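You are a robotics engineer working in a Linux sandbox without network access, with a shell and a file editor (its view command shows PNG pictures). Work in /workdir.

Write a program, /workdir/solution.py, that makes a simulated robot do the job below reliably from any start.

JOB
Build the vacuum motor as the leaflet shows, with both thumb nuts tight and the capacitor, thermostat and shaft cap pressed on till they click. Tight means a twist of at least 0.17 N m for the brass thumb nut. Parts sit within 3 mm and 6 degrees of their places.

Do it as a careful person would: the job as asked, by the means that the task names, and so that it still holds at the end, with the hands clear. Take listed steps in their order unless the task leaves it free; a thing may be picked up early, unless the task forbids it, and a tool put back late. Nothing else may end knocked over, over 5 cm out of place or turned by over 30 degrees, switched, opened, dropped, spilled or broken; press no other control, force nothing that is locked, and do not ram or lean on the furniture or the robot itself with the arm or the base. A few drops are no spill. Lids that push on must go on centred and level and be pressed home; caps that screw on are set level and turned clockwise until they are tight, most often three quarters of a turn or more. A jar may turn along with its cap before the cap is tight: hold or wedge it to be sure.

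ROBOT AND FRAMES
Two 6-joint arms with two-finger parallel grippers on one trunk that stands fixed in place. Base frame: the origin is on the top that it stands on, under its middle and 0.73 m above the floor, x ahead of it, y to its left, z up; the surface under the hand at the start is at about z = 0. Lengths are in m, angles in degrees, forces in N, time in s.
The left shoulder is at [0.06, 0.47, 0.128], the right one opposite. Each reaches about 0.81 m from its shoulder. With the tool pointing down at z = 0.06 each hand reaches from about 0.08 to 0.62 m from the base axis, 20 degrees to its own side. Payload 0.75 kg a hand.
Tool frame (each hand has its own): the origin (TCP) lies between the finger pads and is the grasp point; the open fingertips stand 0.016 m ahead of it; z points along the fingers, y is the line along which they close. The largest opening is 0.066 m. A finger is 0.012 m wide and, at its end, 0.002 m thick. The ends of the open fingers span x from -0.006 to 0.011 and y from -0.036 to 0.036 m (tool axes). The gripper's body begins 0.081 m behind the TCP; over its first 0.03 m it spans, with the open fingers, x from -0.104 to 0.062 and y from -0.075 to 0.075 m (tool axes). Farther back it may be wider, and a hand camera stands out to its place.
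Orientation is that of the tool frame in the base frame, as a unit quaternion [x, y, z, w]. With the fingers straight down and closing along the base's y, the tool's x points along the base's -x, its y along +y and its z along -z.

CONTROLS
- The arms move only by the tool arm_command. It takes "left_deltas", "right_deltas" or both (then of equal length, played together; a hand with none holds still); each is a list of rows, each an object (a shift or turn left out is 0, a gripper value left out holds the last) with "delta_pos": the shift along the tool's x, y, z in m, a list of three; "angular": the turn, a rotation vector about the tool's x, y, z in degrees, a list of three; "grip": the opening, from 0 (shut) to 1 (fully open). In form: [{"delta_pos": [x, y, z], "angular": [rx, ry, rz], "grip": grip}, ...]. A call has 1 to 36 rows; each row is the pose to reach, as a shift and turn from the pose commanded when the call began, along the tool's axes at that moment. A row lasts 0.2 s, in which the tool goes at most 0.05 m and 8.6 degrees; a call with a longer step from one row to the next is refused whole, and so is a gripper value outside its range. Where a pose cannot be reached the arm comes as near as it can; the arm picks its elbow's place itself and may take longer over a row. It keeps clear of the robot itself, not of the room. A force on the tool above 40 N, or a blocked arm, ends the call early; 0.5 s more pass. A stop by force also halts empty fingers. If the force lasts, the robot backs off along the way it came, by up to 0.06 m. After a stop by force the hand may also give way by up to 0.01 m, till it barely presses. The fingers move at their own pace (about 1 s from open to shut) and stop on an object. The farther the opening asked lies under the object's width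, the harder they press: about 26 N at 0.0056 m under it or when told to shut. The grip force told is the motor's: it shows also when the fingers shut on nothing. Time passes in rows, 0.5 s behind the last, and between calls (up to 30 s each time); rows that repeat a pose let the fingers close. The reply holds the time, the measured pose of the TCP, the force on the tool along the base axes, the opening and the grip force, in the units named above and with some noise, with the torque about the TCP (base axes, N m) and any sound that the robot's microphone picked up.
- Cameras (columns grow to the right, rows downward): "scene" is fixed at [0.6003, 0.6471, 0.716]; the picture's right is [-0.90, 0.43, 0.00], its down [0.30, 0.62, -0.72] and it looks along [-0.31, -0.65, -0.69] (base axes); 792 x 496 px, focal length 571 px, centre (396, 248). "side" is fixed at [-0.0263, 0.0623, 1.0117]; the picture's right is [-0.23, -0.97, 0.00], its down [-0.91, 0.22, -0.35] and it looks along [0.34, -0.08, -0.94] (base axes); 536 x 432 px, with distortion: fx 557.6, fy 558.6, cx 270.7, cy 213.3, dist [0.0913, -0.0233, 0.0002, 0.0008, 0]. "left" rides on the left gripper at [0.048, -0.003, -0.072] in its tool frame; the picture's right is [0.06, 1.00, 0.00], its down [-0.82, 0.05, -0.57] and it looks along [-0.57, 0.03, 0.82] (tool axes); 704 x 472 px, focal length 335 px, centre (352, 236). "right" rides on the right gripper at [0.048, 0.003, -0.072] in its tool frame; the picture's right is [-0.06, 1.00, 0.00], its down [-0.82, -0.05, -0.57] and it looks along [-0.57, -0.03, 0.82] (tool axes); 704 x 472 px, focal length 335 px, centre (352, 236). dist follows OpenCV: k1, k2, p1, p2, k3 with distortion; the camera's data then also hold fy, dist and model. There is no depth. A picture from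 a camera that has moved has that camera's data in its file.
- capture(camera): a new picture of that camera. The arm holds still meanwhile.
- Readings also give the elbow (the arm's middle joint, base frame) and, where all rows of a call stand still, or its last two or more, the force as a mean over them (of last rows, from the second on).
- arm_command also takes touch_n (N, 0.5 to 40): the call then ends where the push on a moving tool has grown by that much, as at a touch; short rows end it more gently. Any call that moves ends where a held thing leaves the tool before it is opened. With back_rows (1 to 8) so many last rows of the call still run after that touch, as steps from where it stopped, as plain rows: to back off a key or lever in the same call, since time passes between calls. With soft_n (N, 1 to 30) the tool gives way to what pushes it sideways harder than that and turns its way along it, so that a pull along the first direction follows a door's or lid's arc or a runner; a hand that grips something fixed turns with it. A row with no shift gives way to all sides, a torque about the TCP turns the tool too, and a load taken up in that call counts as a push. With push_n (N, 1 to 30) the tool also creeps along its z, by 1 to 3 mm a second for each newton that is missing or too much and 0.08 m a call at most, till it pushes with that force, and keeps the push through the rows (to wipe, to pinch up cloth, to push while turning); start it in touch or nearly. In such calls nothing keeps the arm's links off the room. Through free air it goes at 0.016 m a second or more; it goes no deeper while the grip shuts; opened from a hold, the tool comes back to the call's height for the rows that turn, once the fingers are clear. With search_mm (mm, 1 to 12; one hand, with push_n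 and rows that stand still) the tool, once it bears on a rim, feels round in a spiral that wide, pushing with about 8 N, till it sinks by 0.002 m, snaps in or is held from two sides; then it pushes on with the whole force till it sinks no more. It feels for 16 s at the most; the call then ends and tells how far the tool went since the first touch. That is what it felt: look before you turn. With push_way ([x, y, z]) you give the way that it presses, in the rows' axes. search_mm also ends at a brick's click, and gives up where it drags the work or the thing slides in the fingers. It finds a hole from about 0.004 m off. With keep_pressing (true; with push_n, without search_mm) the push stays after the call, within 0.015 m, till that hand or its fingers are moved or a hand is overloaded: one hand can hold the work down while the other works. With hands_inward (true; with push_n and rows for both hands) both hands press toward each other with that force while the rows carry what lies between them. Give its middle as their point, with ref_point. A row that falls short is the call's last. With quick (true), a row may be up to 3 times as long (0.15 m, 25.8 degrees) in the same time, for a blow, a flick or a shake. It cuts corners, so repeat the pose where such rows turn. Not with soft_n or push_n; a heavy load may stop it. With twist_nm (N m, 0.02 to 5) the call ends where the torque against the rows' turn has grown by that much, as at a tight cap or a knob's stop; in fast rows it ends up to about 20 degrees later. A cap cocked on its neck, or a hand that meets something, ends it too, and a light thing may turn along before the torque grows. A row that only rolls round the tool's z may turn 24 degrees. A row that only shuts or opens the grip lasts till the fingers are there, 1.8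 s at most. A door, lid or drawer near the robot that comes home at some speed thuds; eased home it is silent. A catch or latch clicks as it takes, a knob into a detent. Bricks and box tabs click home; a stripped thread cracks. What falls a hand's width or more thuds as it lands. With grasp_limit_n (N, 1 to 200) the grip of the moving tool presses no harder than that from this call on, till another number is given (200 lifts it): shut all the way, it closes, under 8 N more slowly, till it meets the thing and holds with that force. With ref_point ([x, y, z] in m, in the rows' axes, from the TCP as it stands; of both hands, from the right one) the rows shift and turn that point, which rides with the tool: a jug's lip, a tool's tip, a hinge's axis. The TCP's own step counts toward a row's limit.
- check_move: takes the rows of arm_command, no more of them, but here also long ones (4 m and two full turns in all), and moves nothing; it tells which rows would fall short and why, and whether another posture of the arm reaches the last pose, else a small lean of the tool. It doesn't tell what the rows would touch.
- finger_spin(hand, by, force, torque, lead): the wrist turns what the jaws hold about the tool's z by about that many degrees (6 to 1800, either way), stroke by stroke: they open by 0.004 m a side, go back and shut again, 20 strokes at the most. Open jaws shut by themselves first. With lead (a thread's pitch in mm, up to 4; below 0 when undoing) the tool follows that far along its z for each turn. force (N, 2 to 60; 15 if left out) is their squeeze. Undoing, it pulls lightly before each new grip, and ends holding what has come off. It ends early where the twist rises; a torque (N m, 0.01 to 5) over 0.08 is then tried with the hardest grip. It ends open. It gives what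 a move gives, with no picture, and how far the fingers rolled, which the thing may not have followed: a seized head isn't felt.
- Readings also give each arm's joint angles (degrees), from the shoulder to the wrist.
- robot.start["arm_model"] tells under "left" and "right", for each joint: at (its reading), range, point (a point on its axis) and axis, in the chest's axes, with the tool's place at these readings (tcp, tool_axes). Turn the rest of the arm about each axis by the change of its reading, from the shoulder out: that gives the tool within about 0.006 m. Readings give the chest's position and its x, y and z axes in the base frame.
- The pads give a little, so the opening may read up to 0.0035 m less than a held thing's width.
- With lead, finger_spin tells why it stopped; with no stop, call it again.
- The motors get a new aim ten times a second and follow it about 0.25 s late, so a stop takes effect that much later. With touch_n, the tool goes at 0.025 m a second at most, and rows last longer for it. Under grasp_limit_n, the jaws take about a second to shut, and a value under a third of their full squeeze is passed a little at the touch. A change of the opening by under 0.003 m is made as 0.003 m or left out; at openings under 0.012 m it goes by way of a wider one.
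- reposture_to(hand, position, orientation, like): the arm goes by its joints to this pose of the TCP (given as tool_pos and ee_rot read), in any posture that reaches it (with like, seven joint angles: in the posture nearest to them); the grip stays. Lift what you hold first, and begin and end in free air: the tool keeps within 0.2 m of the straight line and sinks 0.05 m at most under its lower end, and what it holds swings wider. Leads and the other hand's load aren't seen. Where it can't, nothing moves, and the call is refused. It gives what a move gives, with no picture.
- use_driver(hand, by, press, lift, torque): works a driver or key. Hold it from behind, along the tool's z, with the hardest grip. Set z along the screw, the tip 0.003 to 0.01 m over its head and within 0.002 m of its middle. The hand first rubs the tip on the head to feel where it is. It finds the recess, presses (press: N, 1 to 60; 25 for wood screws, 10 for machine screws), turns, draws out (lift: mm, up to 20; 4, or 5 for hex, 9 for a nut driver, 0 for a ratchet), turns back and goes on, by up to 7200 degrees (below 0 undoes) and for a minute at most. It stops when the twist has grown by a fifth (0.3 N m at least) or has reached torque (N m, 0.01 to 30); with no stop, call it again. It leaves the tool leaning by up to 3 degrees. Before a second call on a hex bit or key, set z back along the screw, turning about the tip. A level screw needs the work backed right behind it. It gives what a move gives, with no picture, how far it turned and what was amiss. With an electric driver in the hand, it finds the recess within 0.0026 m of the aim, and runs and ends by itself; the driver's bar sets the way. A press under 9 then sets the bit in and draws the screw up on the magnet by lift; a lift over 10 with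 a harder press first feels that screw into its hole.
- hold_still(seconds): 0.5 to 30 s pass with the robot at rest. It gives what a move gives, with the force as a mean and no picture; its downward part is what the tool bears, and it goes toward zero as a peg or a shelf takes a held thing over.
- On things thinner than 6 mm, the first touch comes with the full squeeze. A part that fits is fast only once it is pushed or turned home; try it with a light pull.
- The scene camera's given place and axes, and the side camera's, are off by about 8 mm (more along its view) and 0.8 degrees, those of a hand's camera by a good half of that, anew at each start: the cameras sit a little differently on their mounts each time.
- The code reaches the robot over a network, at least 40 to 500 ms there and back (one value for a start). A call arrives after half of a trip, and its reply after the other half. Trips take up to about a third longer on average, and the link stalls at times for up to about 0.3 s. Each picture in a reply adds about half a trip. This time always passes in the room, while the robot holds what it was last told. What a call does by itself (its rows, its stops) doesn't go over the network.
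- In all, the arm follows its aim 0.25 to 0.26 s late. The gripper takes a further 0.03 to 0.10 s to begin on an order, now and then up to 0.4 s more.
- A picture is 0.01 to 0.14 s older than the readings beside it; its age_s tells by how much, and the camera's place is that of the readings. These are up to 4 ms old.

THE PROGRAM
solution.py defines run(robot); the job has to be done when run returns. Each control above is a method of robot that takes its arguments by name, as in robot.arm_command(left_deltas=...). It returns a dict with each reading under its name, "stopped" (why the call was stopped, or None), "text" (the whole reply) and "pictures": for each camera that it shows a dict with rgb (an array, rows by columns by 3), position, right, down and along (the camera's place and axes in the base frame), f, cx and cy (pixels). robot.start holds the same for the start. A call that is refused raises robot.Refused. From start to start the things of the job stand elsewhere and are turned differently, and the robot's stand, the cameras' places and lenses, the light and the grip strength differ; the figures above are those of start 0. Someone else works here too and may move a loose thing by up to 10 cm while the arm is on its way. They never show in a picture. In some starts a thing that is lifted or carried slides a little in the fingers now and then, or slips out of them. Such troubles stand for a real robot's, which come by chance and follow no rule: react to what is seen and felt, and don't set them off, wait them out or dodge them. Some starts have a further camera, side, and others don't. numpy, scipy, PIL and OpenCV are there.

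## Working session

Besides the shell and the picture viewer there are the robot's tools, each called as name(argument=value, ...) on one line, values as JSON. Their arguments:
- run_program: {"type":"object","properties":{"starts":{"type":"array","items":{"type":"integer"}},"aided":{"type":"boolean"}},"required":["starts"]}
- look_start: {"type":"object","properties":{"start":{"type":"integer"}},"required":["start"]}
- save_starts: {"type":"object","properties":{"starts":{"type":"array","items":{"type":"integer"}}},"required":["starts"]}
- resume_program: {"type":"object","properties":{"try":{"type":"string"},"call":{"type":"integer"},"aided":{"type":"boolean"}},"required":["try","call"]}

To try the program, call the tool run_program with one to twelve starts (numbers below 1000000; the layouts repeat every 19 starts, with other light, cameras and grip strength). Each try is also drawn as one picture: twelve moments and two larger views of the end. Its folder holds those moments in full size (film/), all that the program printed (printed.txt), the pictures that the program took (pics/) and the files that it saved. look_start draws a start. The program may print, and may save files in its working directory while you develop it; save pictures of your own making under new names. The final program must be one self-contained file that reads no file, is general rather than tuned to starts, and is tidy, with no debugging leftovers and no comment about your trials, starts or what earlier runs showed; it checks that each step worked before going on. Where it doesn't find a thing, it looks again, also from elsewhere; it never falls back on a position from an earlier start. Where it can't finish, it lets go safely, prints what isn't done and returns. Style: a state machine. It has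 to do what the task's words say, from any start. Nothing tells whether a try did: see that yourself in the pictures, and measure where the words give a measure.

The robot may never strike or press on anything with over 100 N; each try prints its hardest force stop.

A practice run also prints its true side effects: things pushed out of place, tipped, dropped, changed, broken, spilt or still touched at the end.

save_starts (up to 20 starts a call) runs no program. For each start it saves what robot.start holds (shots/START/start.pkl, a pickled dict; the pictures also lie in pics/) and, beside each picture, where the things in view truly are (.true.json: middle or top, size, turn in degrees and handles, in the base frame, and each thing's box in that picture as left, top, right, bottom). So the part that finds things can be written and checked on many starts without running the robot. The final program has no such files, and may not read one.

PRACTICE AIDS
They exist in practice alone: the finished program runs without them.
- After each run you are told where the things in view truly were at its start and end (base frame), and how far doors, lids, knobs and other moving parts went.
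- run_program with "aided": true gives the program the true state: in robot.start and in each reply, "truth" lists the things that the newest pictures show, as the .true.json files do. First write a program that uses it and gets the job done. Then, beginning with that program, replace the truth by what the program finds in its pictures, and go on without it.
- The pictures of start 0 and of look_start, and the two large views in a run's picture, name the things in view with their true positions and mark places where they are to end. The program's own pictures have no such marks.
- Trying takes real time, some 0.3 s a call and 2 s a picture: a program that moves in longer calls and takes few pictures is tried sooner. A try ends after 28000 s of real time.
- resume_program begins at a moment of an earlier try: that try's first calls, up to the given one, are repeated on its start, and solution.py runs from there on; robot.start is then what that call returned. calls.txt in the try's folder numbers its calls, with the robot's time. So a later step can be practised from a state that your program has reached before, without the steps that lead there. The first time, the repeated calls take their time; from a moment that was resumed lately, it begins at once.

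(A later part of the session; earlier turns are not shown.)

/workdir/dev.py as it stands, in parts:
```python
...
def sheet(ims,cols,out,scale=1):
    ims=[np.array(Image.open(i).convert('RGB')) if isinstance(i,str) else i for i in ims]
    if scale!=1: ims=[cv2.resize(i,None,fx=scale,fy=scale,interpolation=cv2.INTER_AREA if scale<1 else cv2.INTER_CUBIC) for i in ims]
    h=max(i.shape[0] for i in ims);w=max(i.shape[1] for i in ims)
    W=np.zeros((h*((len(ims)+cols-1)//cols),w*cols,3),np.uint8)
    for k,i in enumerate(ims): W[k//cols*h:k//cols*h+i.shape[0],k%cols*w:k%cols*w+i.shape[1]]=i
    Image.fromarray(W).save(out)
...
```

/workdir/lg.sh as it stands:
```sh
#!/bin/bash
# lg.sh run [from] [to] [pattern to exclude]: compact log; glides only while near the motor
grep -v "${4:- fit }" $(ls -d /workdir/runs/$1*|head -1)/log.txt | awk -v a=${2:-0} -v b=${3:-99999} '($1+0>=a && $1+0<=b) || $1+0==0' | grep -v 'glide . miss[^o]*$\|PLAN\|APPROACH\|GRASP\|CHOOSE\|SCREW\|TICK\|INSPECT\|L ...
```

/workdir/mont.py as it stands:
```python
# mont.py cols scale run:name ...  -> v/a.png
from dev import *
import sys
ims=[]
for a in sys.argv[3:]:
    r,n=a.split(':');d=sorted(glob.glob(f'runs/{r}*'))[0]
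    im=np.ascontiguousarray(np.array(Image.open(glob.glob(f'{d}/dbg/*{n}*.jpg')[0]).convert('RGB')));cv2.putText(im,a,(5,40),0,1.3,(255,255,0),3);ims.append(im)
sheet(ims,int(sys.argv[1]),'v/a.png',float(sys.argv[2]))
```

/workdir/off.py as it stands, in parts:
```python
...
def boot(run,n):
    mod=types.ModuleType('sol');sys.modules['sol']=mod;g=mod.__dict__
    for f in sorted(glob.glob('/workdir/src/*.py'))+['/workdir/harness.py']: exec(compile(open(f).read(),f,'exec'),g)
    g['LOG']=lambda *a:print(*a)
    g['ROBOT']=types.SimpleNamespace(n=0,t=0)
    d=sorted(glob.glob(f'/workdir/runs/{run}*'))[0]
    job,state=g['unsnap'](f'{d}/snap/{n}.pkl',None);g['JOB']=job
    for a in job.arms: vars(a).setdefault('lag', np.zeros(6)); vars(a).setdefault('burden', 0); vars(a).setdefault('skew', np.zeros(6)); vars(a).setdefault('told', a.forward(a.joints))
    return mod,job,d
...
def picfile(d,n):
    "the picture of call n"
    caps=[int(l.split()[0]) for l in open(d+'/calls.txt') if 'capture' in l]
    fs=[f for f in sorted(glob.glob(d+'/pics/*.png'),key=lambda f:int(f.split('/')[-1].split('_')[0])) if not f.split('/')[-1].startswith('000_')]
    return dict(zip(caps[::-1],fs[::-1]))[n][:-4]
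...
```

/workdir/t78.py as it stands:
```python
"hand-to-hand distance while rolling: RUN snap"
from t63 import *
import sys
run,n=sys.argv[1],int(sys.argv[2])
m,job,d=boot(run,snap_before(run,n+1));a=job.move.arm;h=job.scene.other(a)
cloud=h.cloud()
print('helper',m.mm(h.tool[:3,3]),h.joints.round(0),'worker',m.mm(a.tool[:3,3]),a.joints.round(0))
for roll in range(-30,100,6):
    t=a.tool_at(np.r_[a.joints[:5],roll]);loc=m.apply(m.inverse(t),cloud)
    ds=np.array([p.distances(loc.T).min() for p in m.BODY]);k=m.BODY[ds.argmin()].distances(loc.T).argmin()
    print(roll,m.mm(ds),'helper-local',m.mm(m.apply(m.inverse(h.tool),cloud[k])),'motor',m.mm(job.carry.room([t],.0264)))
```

```bash
cd /workdir && W=150 ./lg.sh 044_start31 1058 1125 | head -50; W=150 ./lg.sh 044_start31 1380 1422 | head -30; python3 t78.py 044_start31 1110 | head -3; ls runs/044_start31/dbg | awk -F_ '$1>=1075 && $1<=1125' | tr '\n' ' '; ls runs/044_start31/pics | sed -n 40,60p | tr '\n' ' '
```

```text
0 0s SURVEY thermostat cpu2 12:32 66MB
1058 1977s SHOWS r True 0.72 shown 0.85 [-1.3 0.6 0.7] [0.3 -0.8 0.3]
1058 1977s move right lean 10 22.0 cost 3.3 goal
1063 1986s seen thumb nut q1.56 lead 0.81 n0 at [375.5 -291.4 20.2] moved [0.6 2.1 -2.1] 0deg tilt 0 
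1068 1994s gripped miss [0.1 -0.1 -0.9] w20.7
1070 1997s CHECK held [-0.9 0. 2.] [0.2 1.1 -0.] w20.7 
1070 1997s BRING thumb nut cpu730 13:15 167MB
1072 2012s INSERT thumb nut cpu735 13:15 167MB
1074 2012s CHECK held [-0.8 0. 1.7] [0.3 1.2 -0.] w20.7 
1074 2012s WATCH [-0.1 2.5 17.] [-0.1 -0.2 0.1] play [0. 0.1 0.] [0. -0. 0.1] held [-0.8 0. 1.8] [0.3 1.1 -0.]
1075 2015s off [-0.1 -0.8 9.5] [0.1 -0.2 0.1] F[10.6, 17.7, 5.3] w20.7 
1077 2015s CHECK held [-0.7 0. 1.5] [0.4 1.3 -0.] w20.7 
1077 2015s WATCH [-0.1 -1.1 10.] [0.1 -0.2 -0.] play [0. 0.2 0.] [-0. -0. 0.1] held [-0.8 0. 1.7] [0.4 1.3 -0.]
1078 2018s off [0.4 -0.3 2.9] [0.1 -0.1 0.1] F[12.2, 22.4, 7.5] w20.7 
1079 2020s off [-1.3 -0.2 -0.6] [0. -0.2 0.1] F[-3.6, -7.6, -6.6] w20.7 
1080 2021s shove off [-0.5 -0.4 -0.5] [0.2 -0.4 0.2] F[6.2, 10.4, 4.4] w20.7 
1081 2022s off [-0.2 0.9 6.7] [0.2 0.4 0.2] F[-10.0, -19.1, -8.0] w20.7 
1082 2023s off [-0.1 0.9 1.6] [0.1 0.3 0.2] F[12.2, 21.7, 6.5] w20.7 
1083 2025s off [-0.2 0.2 -4.7] [0. 0.3 0.3] F[12.6, 21.7, 6.1] w20.7 
1084 2026s off [-0.8 0.1 -6.2] [-0.1 0.2 0.4] F[10.1, 21.0, 7.0] w20.7 
1084 2026s CENTRE thumb nut cpu738 13:15 171MB
1088 2031s off [-6.5 -0.9 -13.] [0.7 4.7 0.5] F[-9.8, -18.2, -6.7] w27.6 
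1096 2043s stroke sw30 90 tips[-0.5 -0.8 2.3] w20.4 tw 7 7 4
1096 2043s CENTRE thumb nut cpu741 13:16 171MB
1100 2048s off [-5.4 -0.6 -9.2] [-2.3 3.5 17.6] F[11.5, 22.6, 7.7] w28.5 
1103 2051s off [-4.8 -3. -13.] [-2.3 3.7 17.6] F[-1.2, -1.6, 1.5] w28.5 
1111 2063s stroke sw33 189 tips[-0.4 -0.5 -7.] w18.9 tw 4 8 8
1111 2063s CENTRE thumb nut cpu744 13:16 173MB
1115 2070s off [-6.7 -0.6 -10.8] [-2.2 3.9 17.8] F[1.4, 0.9, -5.8] w27.9 
1123 2082s stroke sw42 315 tips[-2.4 -0.8 2.2] w20.7 tw 5 3 7
1123 2082s CENTRE thumb nut cpu749 13:16 173MB
0 0s SURVEY thermostat cpu2 12:32 66MB
1380 2412s stroke sw30 2439 tips[0.8 -0.9 -2.8] w21.0 tw 3 3 3 8 4 6 3 5 7
1380 2412s CENTRE thumb nut cpu786 13:24 173MB
1384 2416s off [-6.6 -2.3 -11.9] [-2.3 5. 16.6] F[-9.3, -18.5, -7.8] w27.9 
1390 2423s stroke sw33 2472 tips[-0.2 -1. -1.4] w21.0 tw 7 11 17
1390 2423s CENTRE thumb nut cpu787 13:24 173MB
1393 2426s TIGHTEN thumb nut cpu789 13:24 173MB
1406 2441s stroke sw36 2508 tips[-0.3 -1.6 -0.6] w20.4 tw 10 16 12 13 16 17 18 0 9 14 23 23
1406 2441s CENTRE thumb nut cpu789 13:24 173MB
1409 2443s TIGHTEN thumb nut cpu789 13:24 173MB
1417 2453s stroke sw30 2508 tips[-0.8 -2. 0.6] w20.4 tw 9 23 25 22 24 28 28
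1421 2457s SHOWS l True 0.63 shown 1.00 [-0.1 -0.5 0.1] [-0.1 0.3 -0.]
1422 2457s SHOWS r True 0.78 shown 1.00 [0.8 0. -0.2] [-0.3 0.5 0.]
1422 2457s move right lean 5 22.0 cost 1.0 goal
helper [239.5  94.2 233.3] [-70.  -5. 100.  15.  64. -43.] worker [321.5  22.2 185. ] [ 62.  41.  36.   3.  95. -13.]
-30 [30.2 79.6 30.6 19.5 18. ] helper-local [-27.   36.9 -47. ] motor [7.7]
-24 [23.7 84.2 31.6 19.2 22.5] helper-local [-105.  -18. -112.] motor [7.9]
1077_left.jpg 1077_right.jpg 1087_right.jpg 1090_right.jpg 1099_right.jpg 1102_right.jpg 1105_right.jpg 1114_right.jpg 1117_right.jpg 045_right.png 047_right.json 047_right.png 049_right.json 049_right.png 052_right.json 052_right.png 054_right.json 054_right.png 057_right.json 057_right.png 059_right.json 059_right.png 062_right.json 062_right.png 064_right.json 064_right.png 067_right.json 067_right.png 069_right.json 069_right.png 
```

```bash
cd /workdir && cat > t79.py <<'E'
"raw pictures of calls: RUN cols scale calls..."
from off import *
run=sys.argv[1];d=sorted(glob.glob(f'runs/{run}*'))[0]
caps=[int(l.split()[0]) for l in open(d+'/calls.txt') if 'capture' in l]
ims=[]
for a in sys.argv[4:]:
    lo,hi=(a.split('-')*2)[:2] if '-' not in a else a.split('-')
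    for n in caps:
        if int(lo)<=n<=int(hi):
            im=np.ascontiguousarray(np.array(Image.open(picfile(d,n)+'.png').convert('RGB')));cv2.putText(im,str(n),(5,30),0,1,(255,255,0),2);ims.append(im)
sheet(ims,int(sys.argv[2]),'v/a.png',float(sys.argv[3]));print(len(ims))
E
python3 t79.py 044_start31 3 0.9 118-133; W=170 ./lg.sh 044_start31 120 134 NOTHING; W=170 ./lg.sh 044_start31 394 470 | head -30
```

```text
4
0 0s SURVEY thermostat cpu2 12:32 66MB
120 230s fit l n1 0.76 shown 0.76 d [-0.2 0.1 0.7]
120 230s fit l n1 0.76 shown 0.77 d [-0.2 0.1 0.7]
120 230s CHECK held [-0.2 0.1 0.1] [1.3 0.7 0.1] w18.9 
120 230s PUT_DOWN capacitor cpu69 12:39 182MB
123 243s fit l n1 0.68 shown 0.76 d [-0.1 -0.1 1.1]
123 243s fit l n1 0.83 shown 0.77 d [-0. -0.5 3.4]
123 243s CHECK held [-0.1 -3.2 -0.6] [-2.4 0.5 -0.2] w18.9 SLID
128 251s move left lean 10 20.0 cost 1.5 goal
133 263s TROUBLE the part is not where it was
133 263s RECOVER capacitor cpu71 12:40 163MB
0 0s SURVEY thermostat cpu2 12:32 66MB
394 761s TROUBLE the part was not found
394 761s RECOVER capacitor cpu486 12:57 232MB
396 793s SEARCH capacitor cpu486 12:57 232MB
426 827s move left lean 30 20.0 cost 2.6 goal
430 862s seen capacitor q1.53 lead 0.11 n0 at [5.5 144.7 12.2] moved [-2.4 -2.5 0.4] 3deg tilt 1 mark 0.12
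432 869s seen capacitor q1.51 lead 0.25 n1 at [5.2 144.7 12.4] moved [-2.7 -2.5 0.6] 2deg tilt 0 mark 0.12
438 883s gripped miss [0.4 0.1 0.6] w18.9
440 886s CHECK held [0.3 -0.9 -1.7] [0.7 -0.2 -0.2] w18.9 
440 886s BRING capacitor cpu524 12:58 195MB
443 899s INSERT capacitor cpu524 12:59 195MB
445 899s CHECK held [0.2 -0.8 -1.8] [0.5 -0.1 -0.2] w18.9 
445 899s WATCH [1.3 0.7 16.] [0.6 0.4 -0.2] held [0.1 -0.5 -1.5] [0.4 0.1 -0.7]
446 902s off [0.3 0.8 8.3] [0.3 -0.2 -0.2] F[-2.7, 11.0, 0.1] w18.9 
448 902s CHECK held [0.1 -0.7 -1.6] [0.2 0.1 -0.6] w18.9 
448 902s WATCH [-0. 1. 9.5] [-0.1 -0. -0.2] held [0.1 -0.5 -1.4] [0.2 0.1 -0.9]
449 904s off [0.6 -0.7 4.1] [-0.2 0.1 0.3] F[0.3, -1.9, 3.9] w18.9 
450 905s off [0.3 -0.2 -4.2] [-0.3 -0.1 -0.1] F[-0.6, 4.6, 1.9] w18.9 
451 907s off [0.1 -0.2 -4.6] [-0.3 -0. -0.1] F[-1.8, 3.3, 6.1] w18.9 
451 907s CLICK capacitor cpu525 12:59 195MB
452 909s press 12 off [0.4 -0.2 -4.8] [0.1 0.1 0.3] F[-0.6, 4.1, 10.3] w18.9 
453 910s ! arm_command None ['heard: snap']
453 910s press 17 off [0.6 -0.6 -5.9] [0.5 0.3 0.5] F[1.6, -3.2, 16.3] w18.9 ['snap']
457 914s SHOWS l True 0.76 shown 1.00 [0.1 0.6 0.7] [-1.5 -0.1 0.4]
458 914s SHOWS r True 0.73 shown 1.00 [0.1 -0.6 0.] [-0.1 -0.1 -1.4]
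458 914s move right lean 30 26.0 cost 4.5 goal
463 930s seen bearing q1.80 lead 1.71 n0 at [192.5 -15. 7.6] moved [-1.2 1. 2.2] 0deg tilt 1 
468 936s gripped miss [-1.4 0.3 -0.5] w24.3
470 939s CHECK held [1.6 0. 0.7] [0.2 0.7 -0.] w24.3 
470 939s BRING bearing cpu530 12:59 195MB
```

View /workdir/v/a.png

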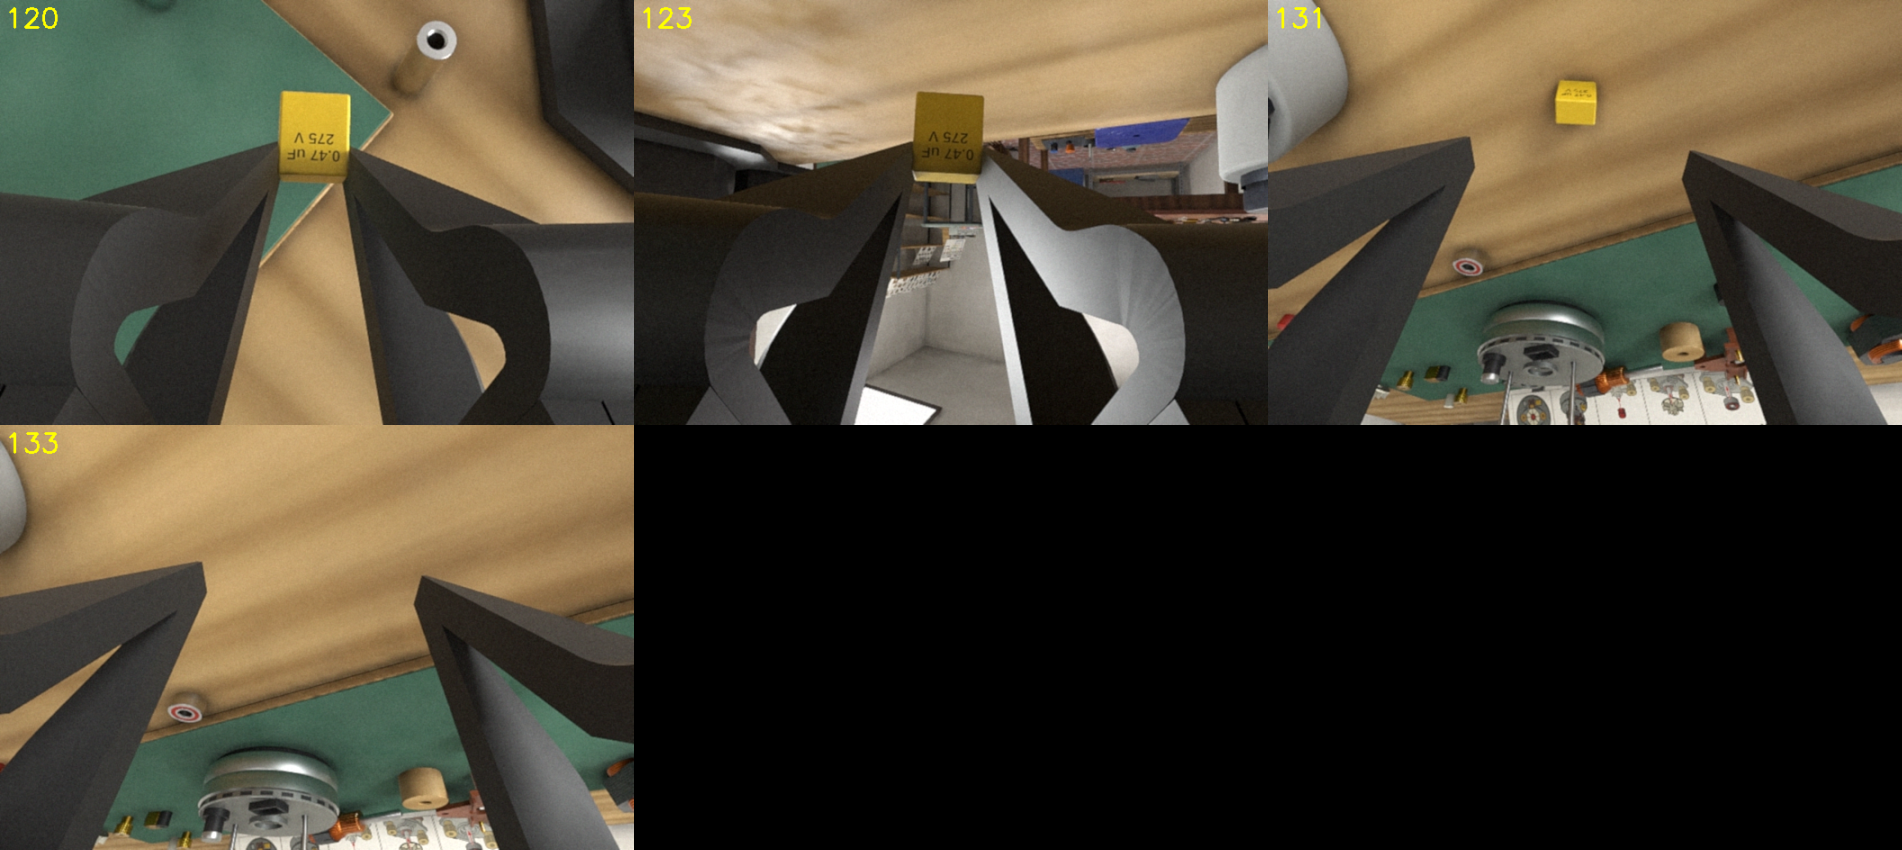

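```bash
cd /workdir && cat src/65_spot.py
```

```text
# ---------------------------------------------------------------- finding parts by their paint and outline

# Each paint is a mix of (share, means, spreads) over log red/green, log blue/green and log brightness.
PAINTS = {
    "mat": [(0.85, -0.30, -0.17, 4.39, 0.04, 0.035, 0.20), (0.15, -0.26, -0.16, 3.95, 0.05, 0.05, 0.35)],
    "wood": [(0.80, 0.22, -0.37, 4.74, 0.035, 0.05, 0.22), (0.20, 0.22, -0.36, 4.25, 0.04, 0.06, 0.40)],
    "steel": [(0.65, 0.05, -0.06, 4.89, 0.07, 0.04, 0.28), (0.20, -0.25, -0.17, 4.10, 0.12, 0.05, 0.21),
              (0.15, 0.21, -0.36, 4.38, 0.05, 0.08, 0.19)],
    "grey": [(0.90, 0.02, -0.06, 4.60, 0.035, 0.035, 0.25), (0.10, -0.13, -0.11, 4.11, 0.07, 0.04, 0.20)],
    "iron": [(0.71, 0.01, -0.02, 4.31, 0.04, 0.04, 0.23), (0.29, 0.00, -0.13, 3.90, 0.21, 0.07, 0.37)],
    "black": [(0.73, 0.02, -0.04, 3.98, 0.04, 0.04, 0.23), (0.27, -0.08, -0.14, 3.69, 0.11, 0.09, 0.32)],
    "hole": [(0.6, 0.02, -0.10, 3.60, 0.10, 0.10, 0.40), (0.4, 0.15, -0.35, 3.80, 0.20, 0.25, 0.40)],
    "white": [(0.81, 0.04, -0.12, 5.05, 0.03, 0.04, 0.26), (0.19, 0.04, -0.16, 4.52, 0.05, 0.04, 0.23)],
    "copper": [(0.43, 0.54, -0.56, 4.37, 0.06, 0.08, 0.29), (0.39, 0.65, -0.74, 4.15, 0.05, 0.09, 0.29),
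               (0.18, 0.30, -0.34, 4.21, 0.14, 0.11, 0.68)],
    "brown": [(0.89, 0.48, -0.29, 4.27, 0.05, 0.05, 0.20), (0.11, 0.42, -0.34, 3.94, 0.13, 0.10, 0.33)],
    "brass": [(0.46, 0.27, -0.96, 4.51, 0.03, 0.10, 0.17), (0.39, -0.06, -0.83, 3.69, 0.12, 0.30, 0.25),
              (0.15, 0.19, -0.65, 4.47, 0.06, 0.12, 0.22)],
    "yellow": [(0.85, 0.19, -1.10, 4.75, 0.03, 0.11, 0.18), (0.15, 0.20, -1.25, 4.35, 0.04, 0.18, 0.22)],
    "red": [(0.55, 0.88, -0.14, 4.42, 0.13, 0.05, 0.20), (0.2, 0.56, -0.10, 4.59, 0.14, 0.04, 0.18),
            (0.25, 1.00, -0.24, 3.80, 0.13, 0.08, 0.28)]}
PAINT_INDEX = {name: index for index, name in enumerate(PAINTS)}
MAT_RGB, WOOD_RGB = np.array([62, 87, 72]), np.array([141, 112, 74])


def hues(rgb):
    logs = np.log(rgb + 10)
    return np.stack([logs[..., 0] - logs[..., 1], logs[..., 2] - logs[..., 1], logs.mean(-1)], -1)


def odds_table():
    """How much likelier each paint is than bare bench, in fortieths of a log.

    There is a row for each of 64 levels of red, green and blue: over the table, over the mat's edge and over the mat.
    The last row stands for a pixel that tells nothing.
    """
    colours = hues(np.indices((64, 64, 64), np.float32).reshape(3, -1).T * 4 + 2)
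    likely = [np.log(0.25 + sum(mix[0] * np.exp(-0.5 * (((colours - mix[1:4]) / mix[4:]) ** 2).sum(1)) / (15.7 * np.prod(mix[4:]))
                                for mix in mixes), dtype=np.float32) for mixes in PAINTS.values()]
    bare = np.maximum([likely[1], np.maximum(*likely[:2]), likely[0]], functools.reduce(np.maximum, likely) - 3.7)
    return np.stack([np.append(np.round(40 * np.clip(paint - bare, -3, 3)), 0).astype(np.int8) for paint in likely], 1)


ODDS = odds_table()


def on_level(picture, pixels, height):
    """Where the rays through pixels meet a level plane."""
    camera = picture.camera
    rays = picture.rays(pixels) @ camera[:3, :3].T
    return camera[:3, 3] + rays * (height - camera[2, 3]) / np.minimum(rays[..., 2:], -0.01)


def bench_view(picture):
    """The colours evened out by those of mat and table, each pixel's place on the bench, and the mat's pixels."""
    rgb = cv2.GaussianBlur(picture.rgb.astype(np.float32), (0, 0), 0.8)
    places = np.array([on_level(picture, row, MAT_TOP)[:, :2].astype(np.float32)
                       for row in np.indices(rgb.shape[:2], np.int16)[::-1].transpose(1, 2, 0)])
    red, blue, _ = np.moveaxis(hues(rgb), -1, 0)
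    bench = (picture.free > 0) & (abs(places[..., 0] - 0.29) < 0.29) & (abs(places[..., 1]) < 0.6)
    green = bench & (red < -0.17) & (blue < 0.1)
    wooden = bench & (abs(red - 0.22) < 0.12) & (abs(blue + 0.38) < 0.17)
    gain = np.median(np.vstack([MAT_RGB / (rgb[green] + 0.1), WOOD_RGB / (rgb[wooden] + 0.1), np.ones(3)]), 0)
    return np.clip(rgb * gain, 0, 255), places, green


def find_mat(pictures):
    """The mat's near right and far left corners."""
    points = []
    for picture in pictures:
        _, places, green = bench_view(picture)
        green = cv2.morphologyEx(green.astype(np.uint8), cv2.MORPH_OPEN, np.ones((7, 7), np.uint8)) > 0
        near = ((places - picture.camera[:2, 3]) ** 2).sum(2) + (picture.camera[2, 3] - MAT_TOP) ** 2 < 0.38 ** 2
        points.append(places[green & near][::3])
    return np.percentile(np.vstack(points), (0.05, 99.95), axis=0) + [[-0.001], [0.001]]


def with_odds(picture, scene):
    """A copy of the picture that has for each pixel its row in the table of odds."""
    rgb, places, _ = bench_view(picture)
    x, y = places[..., 0], places[..., 1]
    ground = np.digitize(np.min([x - scene.mat[0, 0], y - scene.mat[0, 1], scene.mat[1, 0] - x, scene.mat[1, 1] - y], 0), (-0.009, 0.009))
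    view = copy.copy(picture)
    view.free = picture.free * (x < scene.mat[1, 0] + 0.015) * (x > 0) * (abs(y) < 0.6)
    view.rows = np.where(view.free, ground * 64 ** 3 + (rgb.astype(np.uint8) >> 2) @ np.array([4096, 64, 1], np.int32), -1).astype(np.int32)
    return view


def odds_of(view, paint, every=1):
    return ODDS[view.rows[::every, ::every], PAINT_INDEX[paint]].astype(np.float32) / 40


def blank_out(view, clouds, frame=np.eye(4)):
    """Takes no more notice of what the outlines of clouds of points cover."""
    covered, to_camera = np.zeros_like(view.free), inverse(view.camera) @ frame
    for cloud in clouds:
        seen = apply(to_camera, cloud)
        seen = seen[seen[:, 2] > 0.03]
        if len(seen) > 2:
            cv2.fillConvexPoly(covered, cv2.convexHull(np.round(view.project(seen)).astype(np.int32)), 1)
    covered = cv2.dilate(covered, np.ones((7, 7), np.uint8)) > 0
    view.rows[covered], view.free[covered] = -1, 0


def painted_samples(view, shape, frame):
    """Face samples in sight of the camera, their paints, and the square millimetres that each stands for."""
    way = unit(apply(inverse(frame), view.camera[:3, 3]) - shape.centre)
    return samples_towards(shape, tuple(np.round(5 * way)), tuple(np.round(2 * frame[2, :3])))


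@functools.lru_cache(maxsize=2000)
def samples_towards(shape, way, up):
    every, way = max(1, len(shape.faces) // 330), unit(np.array(way))
    index = shape.shuffle[::every]
    index = index[shape.normals[index] @ way > 0.1]
    index = index[~shape.hides(shape.faces[index], shape.centre + 0.25 * way)]
    facing = shape.normals[index] @ way
    mirrors_bench = (shape.paints[index] == "steel") & ((2 * facing[:, None] * shape.normals[index] - way) @ up < 0)
    paints = np.array([PAINT_INDEX[paint] for paint in shape.paints[index]])
    return shape.faces[index], paints, facing * np.where(mirrors_bench, 0.05, 1) * every * (1.3 * shape.step / MM) ** 2


def paint_scores(view, samples, frames):
    """For each pose in the camera's frame, the mean odds of the samples' paints."""
    points, paints, areas = samples
    pixels = view.project(points @ frames[:, :3, :3].transpose(0, 2, 1) + frames[:, None, :3, 3])
    columns, rows = np.moveaxis(np.round(pixels).astype(int), -1, 0)
    height, width = view.free.shape
    inside = (columns >= 0) & (columns < width) & (rows >= 0) & (rows < height)
    return (ODDS[view.rows[rows.clip(0, height - 1), columns.clip(0, width - 1)], paints] * inside) @ areas / (40 * areas.sum())


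class Sighting(Thing):
    """A part as one picture shows it: quality tells how well colours and edges agree, lead how much better than in any other pose."""

    def __init__(self, kind, view, found, slant):
        seen = found.frame @ shift(*-kind.shape.centre)
        super().__init__(kind, view.camera @ seen, slant)
        samples = painted_samples(view, kind.shape, self.frame)
        self.view, self.shown, self.lead = view, found.shown, 0.0
        self.size = math.sqrt(samples[2].sum()) * (0.9 if slant else 1)
        self.quality = paint_scores(view, samples, seen[None])[0] / 3 / max(found.shown, 0.6) + 2.5 * (found.score - 0.45)
        self.merit = self.size * self.quality * self.shown


def resting_poses(scene, kind, view, pixel):
    """Groups of like poses in which a part may lie at a pixel: level, or propped on the mat's edge if that is near."""
    shape, place, camera = kind.shape, on_level(view, pixel, 0.018), view.camera[:3, 3]
    gaps = np.r_[place[:2] - scene.mat[0], scene.mat[1] - place[:2]]
    hinge = np.cross(Z, (-X, -Y, X, Y)[np.argmin(gaps)])
    props = [(0, floor) for floor in {MAT_TOP * (gaps.min() > margin) for margin in (-0.005, 0.008)}]
    if abs(gaps.min()) < min(shape.radius, 0.045) + 0.003:
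        props += [(slant, 0) for slant in (16, 32, 48)]
    for rotations in kind.postures(9 if shape.radius > 0.04 else 18):
        size = np.ptp(shape.cloud @ rotations[0].T, axis=0)
        for slant, floor in props:
            if slant and size[2] > 1.1 * size[:2].min():
                continue
            group = []
            for rotation in about(hinge, slant) @ rotations:
                height = floor - ((shape.cloud - shape.centre) @ rotation[2]).min()
                centre = camera + (place - camera) * (height - camera[2]) / (place[2] - camera[2])
                group.append(pose(rotation, centre - rotation @ shape.centre))
            yield group, slant


def slid(view, shape, frame, reach):
    """The level shift of a pose, up to reach, that suits the colours best, and how well."""
    line, to_camera = np.linspace(-reach, reach, 7), inverse(view.camera)
    trials = np.tile(frame, (49, 1, 1))
    trials[:, :2, 3] += np.stack(np.meshgrid(line, line), -1).reshape(-1, 2)
    scores = paint_scores(view, painted_samples(view, shape, frame), to_camera @ trials)
    return scores.max(), trials[scores.argmax()]


def sight(view, scene, kind, pixel, thorough):
    """The likely ways to explain what lies round a pixel as a part of that kind; if thorough, at every heading."""
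    rough = []
    for group, slant in resting_poses(scene, kind, view, pixel):
        trials = sorted((slid(view, kind.shape, frame, 0.25 * kind.shape.radius + 0.003) for frame in group), key=lambda trial: -trial[0])
        others = [trial for trial in trials if np.linalg.norm(gap(trial[1], trials[0][1])[3:]) > 0.7]
        rough += [(*trial, slant) for trial in (trials if thorough and not slant else trials[:1] + others[:not slant])]
    least = max(0.5, 0.6 * max(trial[0] for trial in rough))
    return [refine(view, kind, frame, slant) for score, frame, slant in rough if score > least]


def refine(view, kind, frame, slant):
    """Brings a rough pose onto the colours, then onto the edges."""
    shape, to_camera, chance = kind.shape, inverse(view.camera), np.random.default_rng(0)
    middle, centred = frame @ shift(*shape.centre), shift(*-shape.centre)
    samples, tilt = painted_samples(view, shape, frame), 8 if slant else 0.7
    leeway = np.r_[np.array([1, 1, 0]) * (0.05 * shape.radius + MM), np.radians([tilt / 2, tilt / 2, 4])]
    for scale in (1, 0.6, 0.3):
        steps = np.vstack([np.zeros(6), chance.normal(size=(40, 6)) * leeway * scale])
        trials = np.tile(middle, (len(steps), 1, 1))
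        trials[:, :3, :3] = Rotation.from_rotvec(steps[:, 3:]).as_matrix() @ middle[:3, :3]
        trials[:, :3, 3] += steps[:, :3]
        middle = trials[paint_scores(view, samples, to_camera @ trials @ centred).argmax()]
    prior = certainty((2.5, 2.5, 3 if slant else 1.5), (tilt, tilt, 5), to_camera[:3, :3])
    return Sighting(kind, view, fit(view, [(shape, centred)], to_camera @ middle, prior), slant)


def sharpened(sighting, view):
    """A sighting from close by, with its distance taken from its size in the picture."""
    shape = sighting.kind.shape
    to_camera, tilt = inverse(view.camera), 8 if sighting.slant else 1
    prior = certainty(3, (tilt, tilt, 5), to_camera[:3, :3])
    found = fit(view, [(shape, shift(*-shape.centre))], to_camera @ sighting.frame @ shift(*shape.centre), prior, slide=9, tries=9)
    return Sighting(sighting.kind, view, found, sighting.slant)


def print_on_top(picture, scene, capacitor):
    """How much more print the capacitor shows near its top than near its foot."""
    frame = inverse(picture.camera) @ sharpened(capacitor, with_odds(picture, scene)).frame
    side = -np.sign(frame[:3, 1] @ frame[:3, 3])
    if abs(frame[:3, 1] @ unit(frame[:3, 3])) < 0.25:
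        return 0.0
    marks = []
    for middle in (17.5, 6.5):
        patch = np.array([[(x, side * 6.25, middle + z) for x in np.linspace(-6, 6, 25)] for z in np.linspace(-3, 3, 13)]) * MM
        pixels = picture.project(apply(frame, patch))
        if not picture.in_view(pixels).all():
            return 0.0
        tone = picture.sample(picture.tone, pixels)[..., 0]
        marks.append((np.percentile(tone, 90, axis=1) - tone.mean(1)).mean())
    return marks[0] - marks[1]


def seeds(view, kind):
    """Pixels round which a kind's key paints are thick."""
    size = min(kind.shape.radius, 0.035) * view.focal / view.camera[2, 3] / 2
    thick = cv2.GaussianBlur(np.max([odds_of(view, paint, 2) for paint in kind.keys], 0, initial=0), (0, 0), 0.6 * size)
    peaks = (thick >= cv2.dilate(thick, np.ones((int(size) | 1,) * 2, np.uint8))) & (thick > 0.28)
    return 2.0 * np.argwhere(peaks)[:, ::-1]


def overlap(a, b):
    """Whether two things claim the same room."""
    small, large = sorted((a, b), key=lambda thing: thing.kind.shape.radius)
    away = (apply(large.frame, large.kind.shape.cloud) - small.centre) * [1, 1, 0.5]
    return np.linalg.norm(away, axis=1).min() < 0.009 or np.linalg.norm((large.centre - small.centre)[:2]) < 0.018


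def alike(a, b):
    """Whether two things are the same to the eye, the capacitor's print aside."""
    frames = [a.frame] + [a.frame @ a.kind.over] * (a.kind.shape is CAPACITOR)
    return (a.kind is b.kind and np.linalg.norm(a.centre - b.centre) < 0.009 + 0.1 * a.kind.shape.radius
            and min(a.kind.difference(frame, b.frame) for frame in frames) < 22)


def share_in_view(picture, thing):
    seen = apply(inverse(picture.camera) @ thing.frame, thing.kind.shape.cloud[::5])
    return picture.in_view(picture.project(seen)).mean() * (0.05 < seen[0, 2] < 0.4)


def resighted(thing, view):
    return refine(view, thing.kind, slid(view, thing.kind.shape, thing.frame, 0.007)[1], thing.slant)


def confirmed(sighting, scene, views, look):
    """The best of the sightings that all views give of the same pose, with the quality of them all."""
    sightings = [sighting] + [look(sighting, view) for view in views if view is not sighting.view and share_in_view(view, sighting) > 0.8]
    weights = [each.shown * (0.3 / np.linalg.norm(each.centre - each.view.camera[:3, 3])) ** 2 for each in sightings]
    best = copy.copy(max(sightings, key=lambda each: each.quality * each.shown))
    best.quality = np.dot(weights, [each.quality for each in sightings]) / (sum(weights) + 0.3)
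    best.quality -= 60 * max(scene.sunk(apply(best.frame, best.kind.shape.cloud)) - 0.003, 0)
    best.merit = best.quality * math.sqrt(best.size)
    return best


def spot(pictures, scene, stock, known=None):
    """The loose parts that pictures show, at most as many as are in stock; or only what lies where a known thing lay."""
    views, kept = [with_odds(picture, scene) for picture in pictures], []
    for view in views:
        blank_out(view, scene.fixtures)
        for shape, place in scene.built:
            blank_out(view, shape.pieces, scene.housing @ place)
    for large in (True, False):
        sightings, distinct = [], []
        for view in views:
            for kind in [kind for kind in stock if stock[kind] and (kind.shape.radius > 0.03) == large]:
                if known:
                    sightings += [resighted(known, view), sharpened(known, view)]
                for pixel in seeds(view, kind):
                    place = on_level(view, pixel, 0.02)
                    close = not known or np.linalg.norm((place - known.centre)[:2]) < 0.02 + kind.shape.radius
                    if close and np.linalg.norm(place - view.camera[:3, 3]) < 0.42:
                        sightings += sight(view, scene, kind, pixel, bool(known) and not large and view in views[-2:])
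        for sighting in sorted(sightings, key=lambda each: -each.merit):
            rivals = [other for other in distinct if np.linalg.norm(other.centre - sighting.centre) < 0.02]
            if sighting.quality > 0.25 and sighting.shown > 0.55 and len(rivals) < 8 and not any(alike(sighting, other) for other in rivals):
                distinct.append(sighting)
        ranked = sorted((confirmed(each, scene, views, sharpened if known else resighted) for each in distinct), key=lambda each: -each.merit)
        for sighting in ranked:
            spare = stock[sighting.kind] > sum(other.kind is sighting.kind for other in kept)
            if spare and sighting.quality > 0.25 and not any(overlap(sighting, other) for other in kept):
                rivals = [other.quality for other in ranked if overlap(sighting, other) and not alike(sighting, other)]
                sighting.lead = sighting.quality - max(rivals, default=0)
                kept.append(sighting)
                for view in views:
                    blank_out(view, sighting.kind.shape.pieces, sighting.frame)
    return kept


def find_deck(pictures, scene):
    """Roughly where the middle of the housing's grey deck is."""
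    grid = np.mgrid[0.05:0.55:0.004, -0.4:0.4:0.004, MAT_TOP + DECK * MM:1][..., 0].transpose(1, 2, 0)
    total, count = 0, 0.5
    for picture in pictures:
        view = with_odds(picture, scene)
        pixels = view.project(apply(inverse(view.camera), grid))
        total, count = total + view.sample(odds_of(view, "grey"), pixels), count + view.in_view(pixels)
    grey = cv2.GaussianBlur(total / count, (0, 0), 9)
    return grid[np.unravel_index(grey.argmax(), grey.shape)]


def sight_housing(picture, scene, deck):
    """The housing's pose: its round body gives the place, its two black sockets the heading."""
    view, to_camera = with_odds(picture, scene), inverse(picture.camera)
    frame = slid(view, DRUM, shift(deck[0], deck[1], MAT_TOP), 0.045)[1]
    frame = slid(view, DRUM, frame, 0.012)[1]
    prior = certainty((8, 8, 10), (3, 3, 0.1), to_camera[:3, :3])
    frame = picture.camera @ fit(picture, [(DRUM, np.eye(4))], to_camera @ frame, prior, slide=15, tries=15).frame
    turned = [slid(view, SOCKETS, frame @ pose(about(Z, yaw)), 0.003) for yaw in range(0, 360, 3)]
    return max(turned, key=lambda trial: trial[0])[1]
```

```bash
cd /workdir && W=150 ./lg.sh 044_start31 524 575 NOTHING | grep -v "glide\|^[0-9]* [0-9]*s off" | head -70;  ls runs/044_start31/dbg | awk -F_ '$1>=524 && $1<=640' | tr '\n' ' '
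```

```text
0 0s SURVEY thermostat cpu2 12:32 66MB
524 1034s SHOWS r True 0.61 shown 1.00 [0.4 -0.1 0.] [1.1 0.4 0.]
524 1034s move left lean 40 16.0 cost 3.0 goal
530 1048s seen steel spacer q0.94 lead 1.25 n0 at [197.8 363.6 16.6] moved [-1.8 -0.9 0.5] 1deg tilt 0 
535 1055s gripped miss [-1.7 0.3 -0.1] w14.7
537 1057s fit l n1 0.61 shown 0.69 d [-0.1 -0.1 -0.]
537 1057s fit l n1 0.62 shown 0.69 d [-0.1 -0.1 -0.]
537 1057s CHECK held [-1.4 -0.1 -0.] [-0.1 0.5 0.] w14.7 
537 1057s BRING steel spacer cpu540 13:01 197MB
542 1076s INSERT steel spacer cpu541 13:01 197MB
544 1076s fit l n1 0.43 shown 0.70 d [-0.1 0.2 0.]
544 1076s fit l n1 0.73 shown 0.72 d [0. -2.5 1.4]
544 1076s CHECK held [-0.8 -0.1 -2.8] [-0.4 4.5 0.] w14.7 SLID
544 1076s fit l n6 0.42 shown 0.02 d [-0.8 0.2 0.7]
544 1076s fit l n6 0.29 shown 0.01 d [-1.9 -1.3 0.]
544 1076s fit l n6 0.20 shown 0.05 d [9.4 13.5 -1.6]
544 1076s fit l n6 0.16 shown 0.03 d [-0.8 10.3 6.2]
544 1076s fit l n6 0.21 shown 0.04 d [10.2 7.3 -4.9]
544 1076s fit r n6 0.71 shown 1.00 d [0. -0.5 -1.5]
544 1076s fit r n1 0.64 shown 1.00 d [0.2 -0.2 -0.5]
544 1076s fit r n1 0.50 shown 1.00 d [1.1 1.3 -0.4]
544 1076s fit r n6 0.71 shown 1.00 d [0.1 -0.6 -1.7]
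544 1076s fit r n1 0.64 shown 1.00 d [0.2 -0.1 -0.4]
544 1076s fit r n1 0.60 shown 1.00 d [0.6 1.1 4.8]
544 1076s WIDE right [0.4 -5.7 0.9] [-0.1 0.4 -0.4]
544 1076s WATCH [1.9 7.1 14.2] [-0.1 0.9 0.6] play [-0.1 -0. -0.] [0. 0. -0.1] held [-0.3 -0. -3.] [-0.1 1.8 0.]
547 1081s fit l n1 0.76 shown 0.72 d [-0.1 0.1 -0.1]
547 1081s fit l n1 0.75 shown 0.69 d [-0.1 1.1 -0.9]
547 1081s CHECK held [-0.3 -0.1 -2.9] [-0.3 4.1 2.2] w14.7 
547 1081s fit l n6 0.15 shown 0.03 d [0.1 0. -0.]
547 1081s fit l n6 0.43 shown 0.03 d [3.2 0.3 -1.8]
547 1081s fit l n6 0.17 shown 0.03 d [3. -3.5 -3.5]
547 1081s fit l n6 0.34 shown 0.02 d [0.2 2.1 1.8]
547 1081s fit l n6 0.11 shown 0.05 d [-3. 0.6 2.4]
547 1081s fit r n6 0.73 shown 1.00 d [-0.5 -0.6 -1.3]
547 1081s fit r n1 0.60 shown 1.00 d [0.4 -0.3 -0.2]
547 1081s fit r n1 0.48 shown 1.00 d [0.2 -0.4 0.4]
547 1081s fit r n6 0.72 shown 1.00 d [-0.6 -0.7 -1.5]
547 1081s fit r n1 0.60 shown 1.00 d [0.5 -0.2 -0.3]
547 1081s fit r n1 0.50 shown 1.00 d [0. -0.5 0.3]
547 1081s WATCH [-1.8 0.2 8.7] [-0.5 1.1 3.2] play [-0.2 -0. -0.1] [0. 0. -0.1] held [-0.4 -0.1 -2.9] [-0.3 4.1 2.2]
550 1088s shove off [0. 0.2 -1.2] [-0.5 -0.3 3.] F[4.7, -19.8, 4.4] w14.7 
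554 1094s shove off [-1.5 0.1 -1.3] [-0.2 -0.5 3.] F[4.1, -16.6, 5.9] w14.7 
558 1100s shove off [0.2 -0.5 -1.] [-0.3 -0.4 3.1] F[4.7, -17.6, 5.3] w14.7 
561 1101s fit l n1 0.75 shown 0.72 d [0. 0.2 0.2]
561 1101s fit l n1 0.76 shown 0.70 d [-0. 0.9 -0.7]
561 1101s CHECK held [-0.1 -0.1 -2.8] [-0.2 3.6 2.3] w14.7 
561 1101s fit l n7 0.20 shown 0.05 d [1.7 2.3 -0.7]
561 1101s fit l n7 0.37 shown 0.06 d [4.2 3.8 -1.9]
561 1101s fit l n7 0.29 shown 0.06 d [4.6 0. -5.3]
561 1101s fit l n7 0.49 shown 0.04 d [4.7 -1.1 -1.]
561 1101s fit l n7 0.28 shown 0.06 d [4.7 0.2 -3.3]
561 1101s fit r n7 0.72 shown 1.00 d [0.1 -0.9 -1.4]
561 1101s fit r n1 0.48 shown 1.00 d [-0. -0.6 -0.4]
561 1101s fit r n7 0.73 shown 1.00 d [0.1 -1.1 -1.7]
561 1101s fit r n1 0.52 shown 1.00 d [0. -0.5 -4.]
561 1101s WATCH [-0.3 -0.4 8.4] [0.3 -0.1 3.4] held [-0.1 -0.1 -2.8] [-0.2 3.6 2.3]
564 1108s shove off [0.9 -0.4 -1.7] [-0.4 -0.5 3.4] F[3.7, -15.1, 8.4] w14.7 
568 1114s shove off [-0.8 -0.7 -1.9] [-0.6 -0.4 3.6] F[3.9, -18.4, 5.8] w14.7 
572 1119s shove off [0.8 -0.3 -1.9] [-0.6 -0.2 3.3] F[4.6, -19.3, 5.2] w14.7 
575 1121s fit l n1 0.78 shown 0.71 d [-0. 0.1 -0.1]
575 1121s fit l n1 0.78 shown 0.70 d [-0. 0.8 -1.]
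575 1121s CHECK held [-0.1 -0.1 -2.7] [-0.2 3.4 2.3] w14.7 
575 1121s fit l n6 0.10 shown 0.03 d [0.7 2.1 0.3]
575 1121s fit l n6 0.24 shown 0.03 d [-1.5 -0.2 0.8]
575 1121s fit l n6 0.22 shown 0.05 d [10. 10.1 -4.1]
575 1121s fit l n6 0.35 shown 0.02 d [0.1 0.8 1.6]
575 1121s fit l n6 0.06 shown 0.05 d [-1.9 4.4 3.5]
575 1121s fit r n6 0.73 shown 1.00 d [-0.3 -0.8 -1.2]
575 1121s fit r n1 0.58 shown 1.00 d [0.5 -0.3 -0.2]
0524_right.jpg 0530_left.jpg 0537_left.jpg 0544_left.jpg 0544_right.jpg 0547_left.jpg 0547_right.jpg 0561_left.jpg 0561_right.jpg 0575_left.jpg 0575_right.jpg 0589_left.jpg 0589_right.jpg 0603_left.jpg 0603_right.jpg 0617_left.jpg 0617_right.jpg 0631_left.jpg 0631_right.jpg 0634_left.jpg 0634_right.jpg 0640_left.jpg 
```

```bash
cd /workdir && python3 mont.py 2 0.7 044_start31:0544_l 044_start31:0544_r 044_start31:0561_l 044_start31:0561_r
```

```text
(no output)
```

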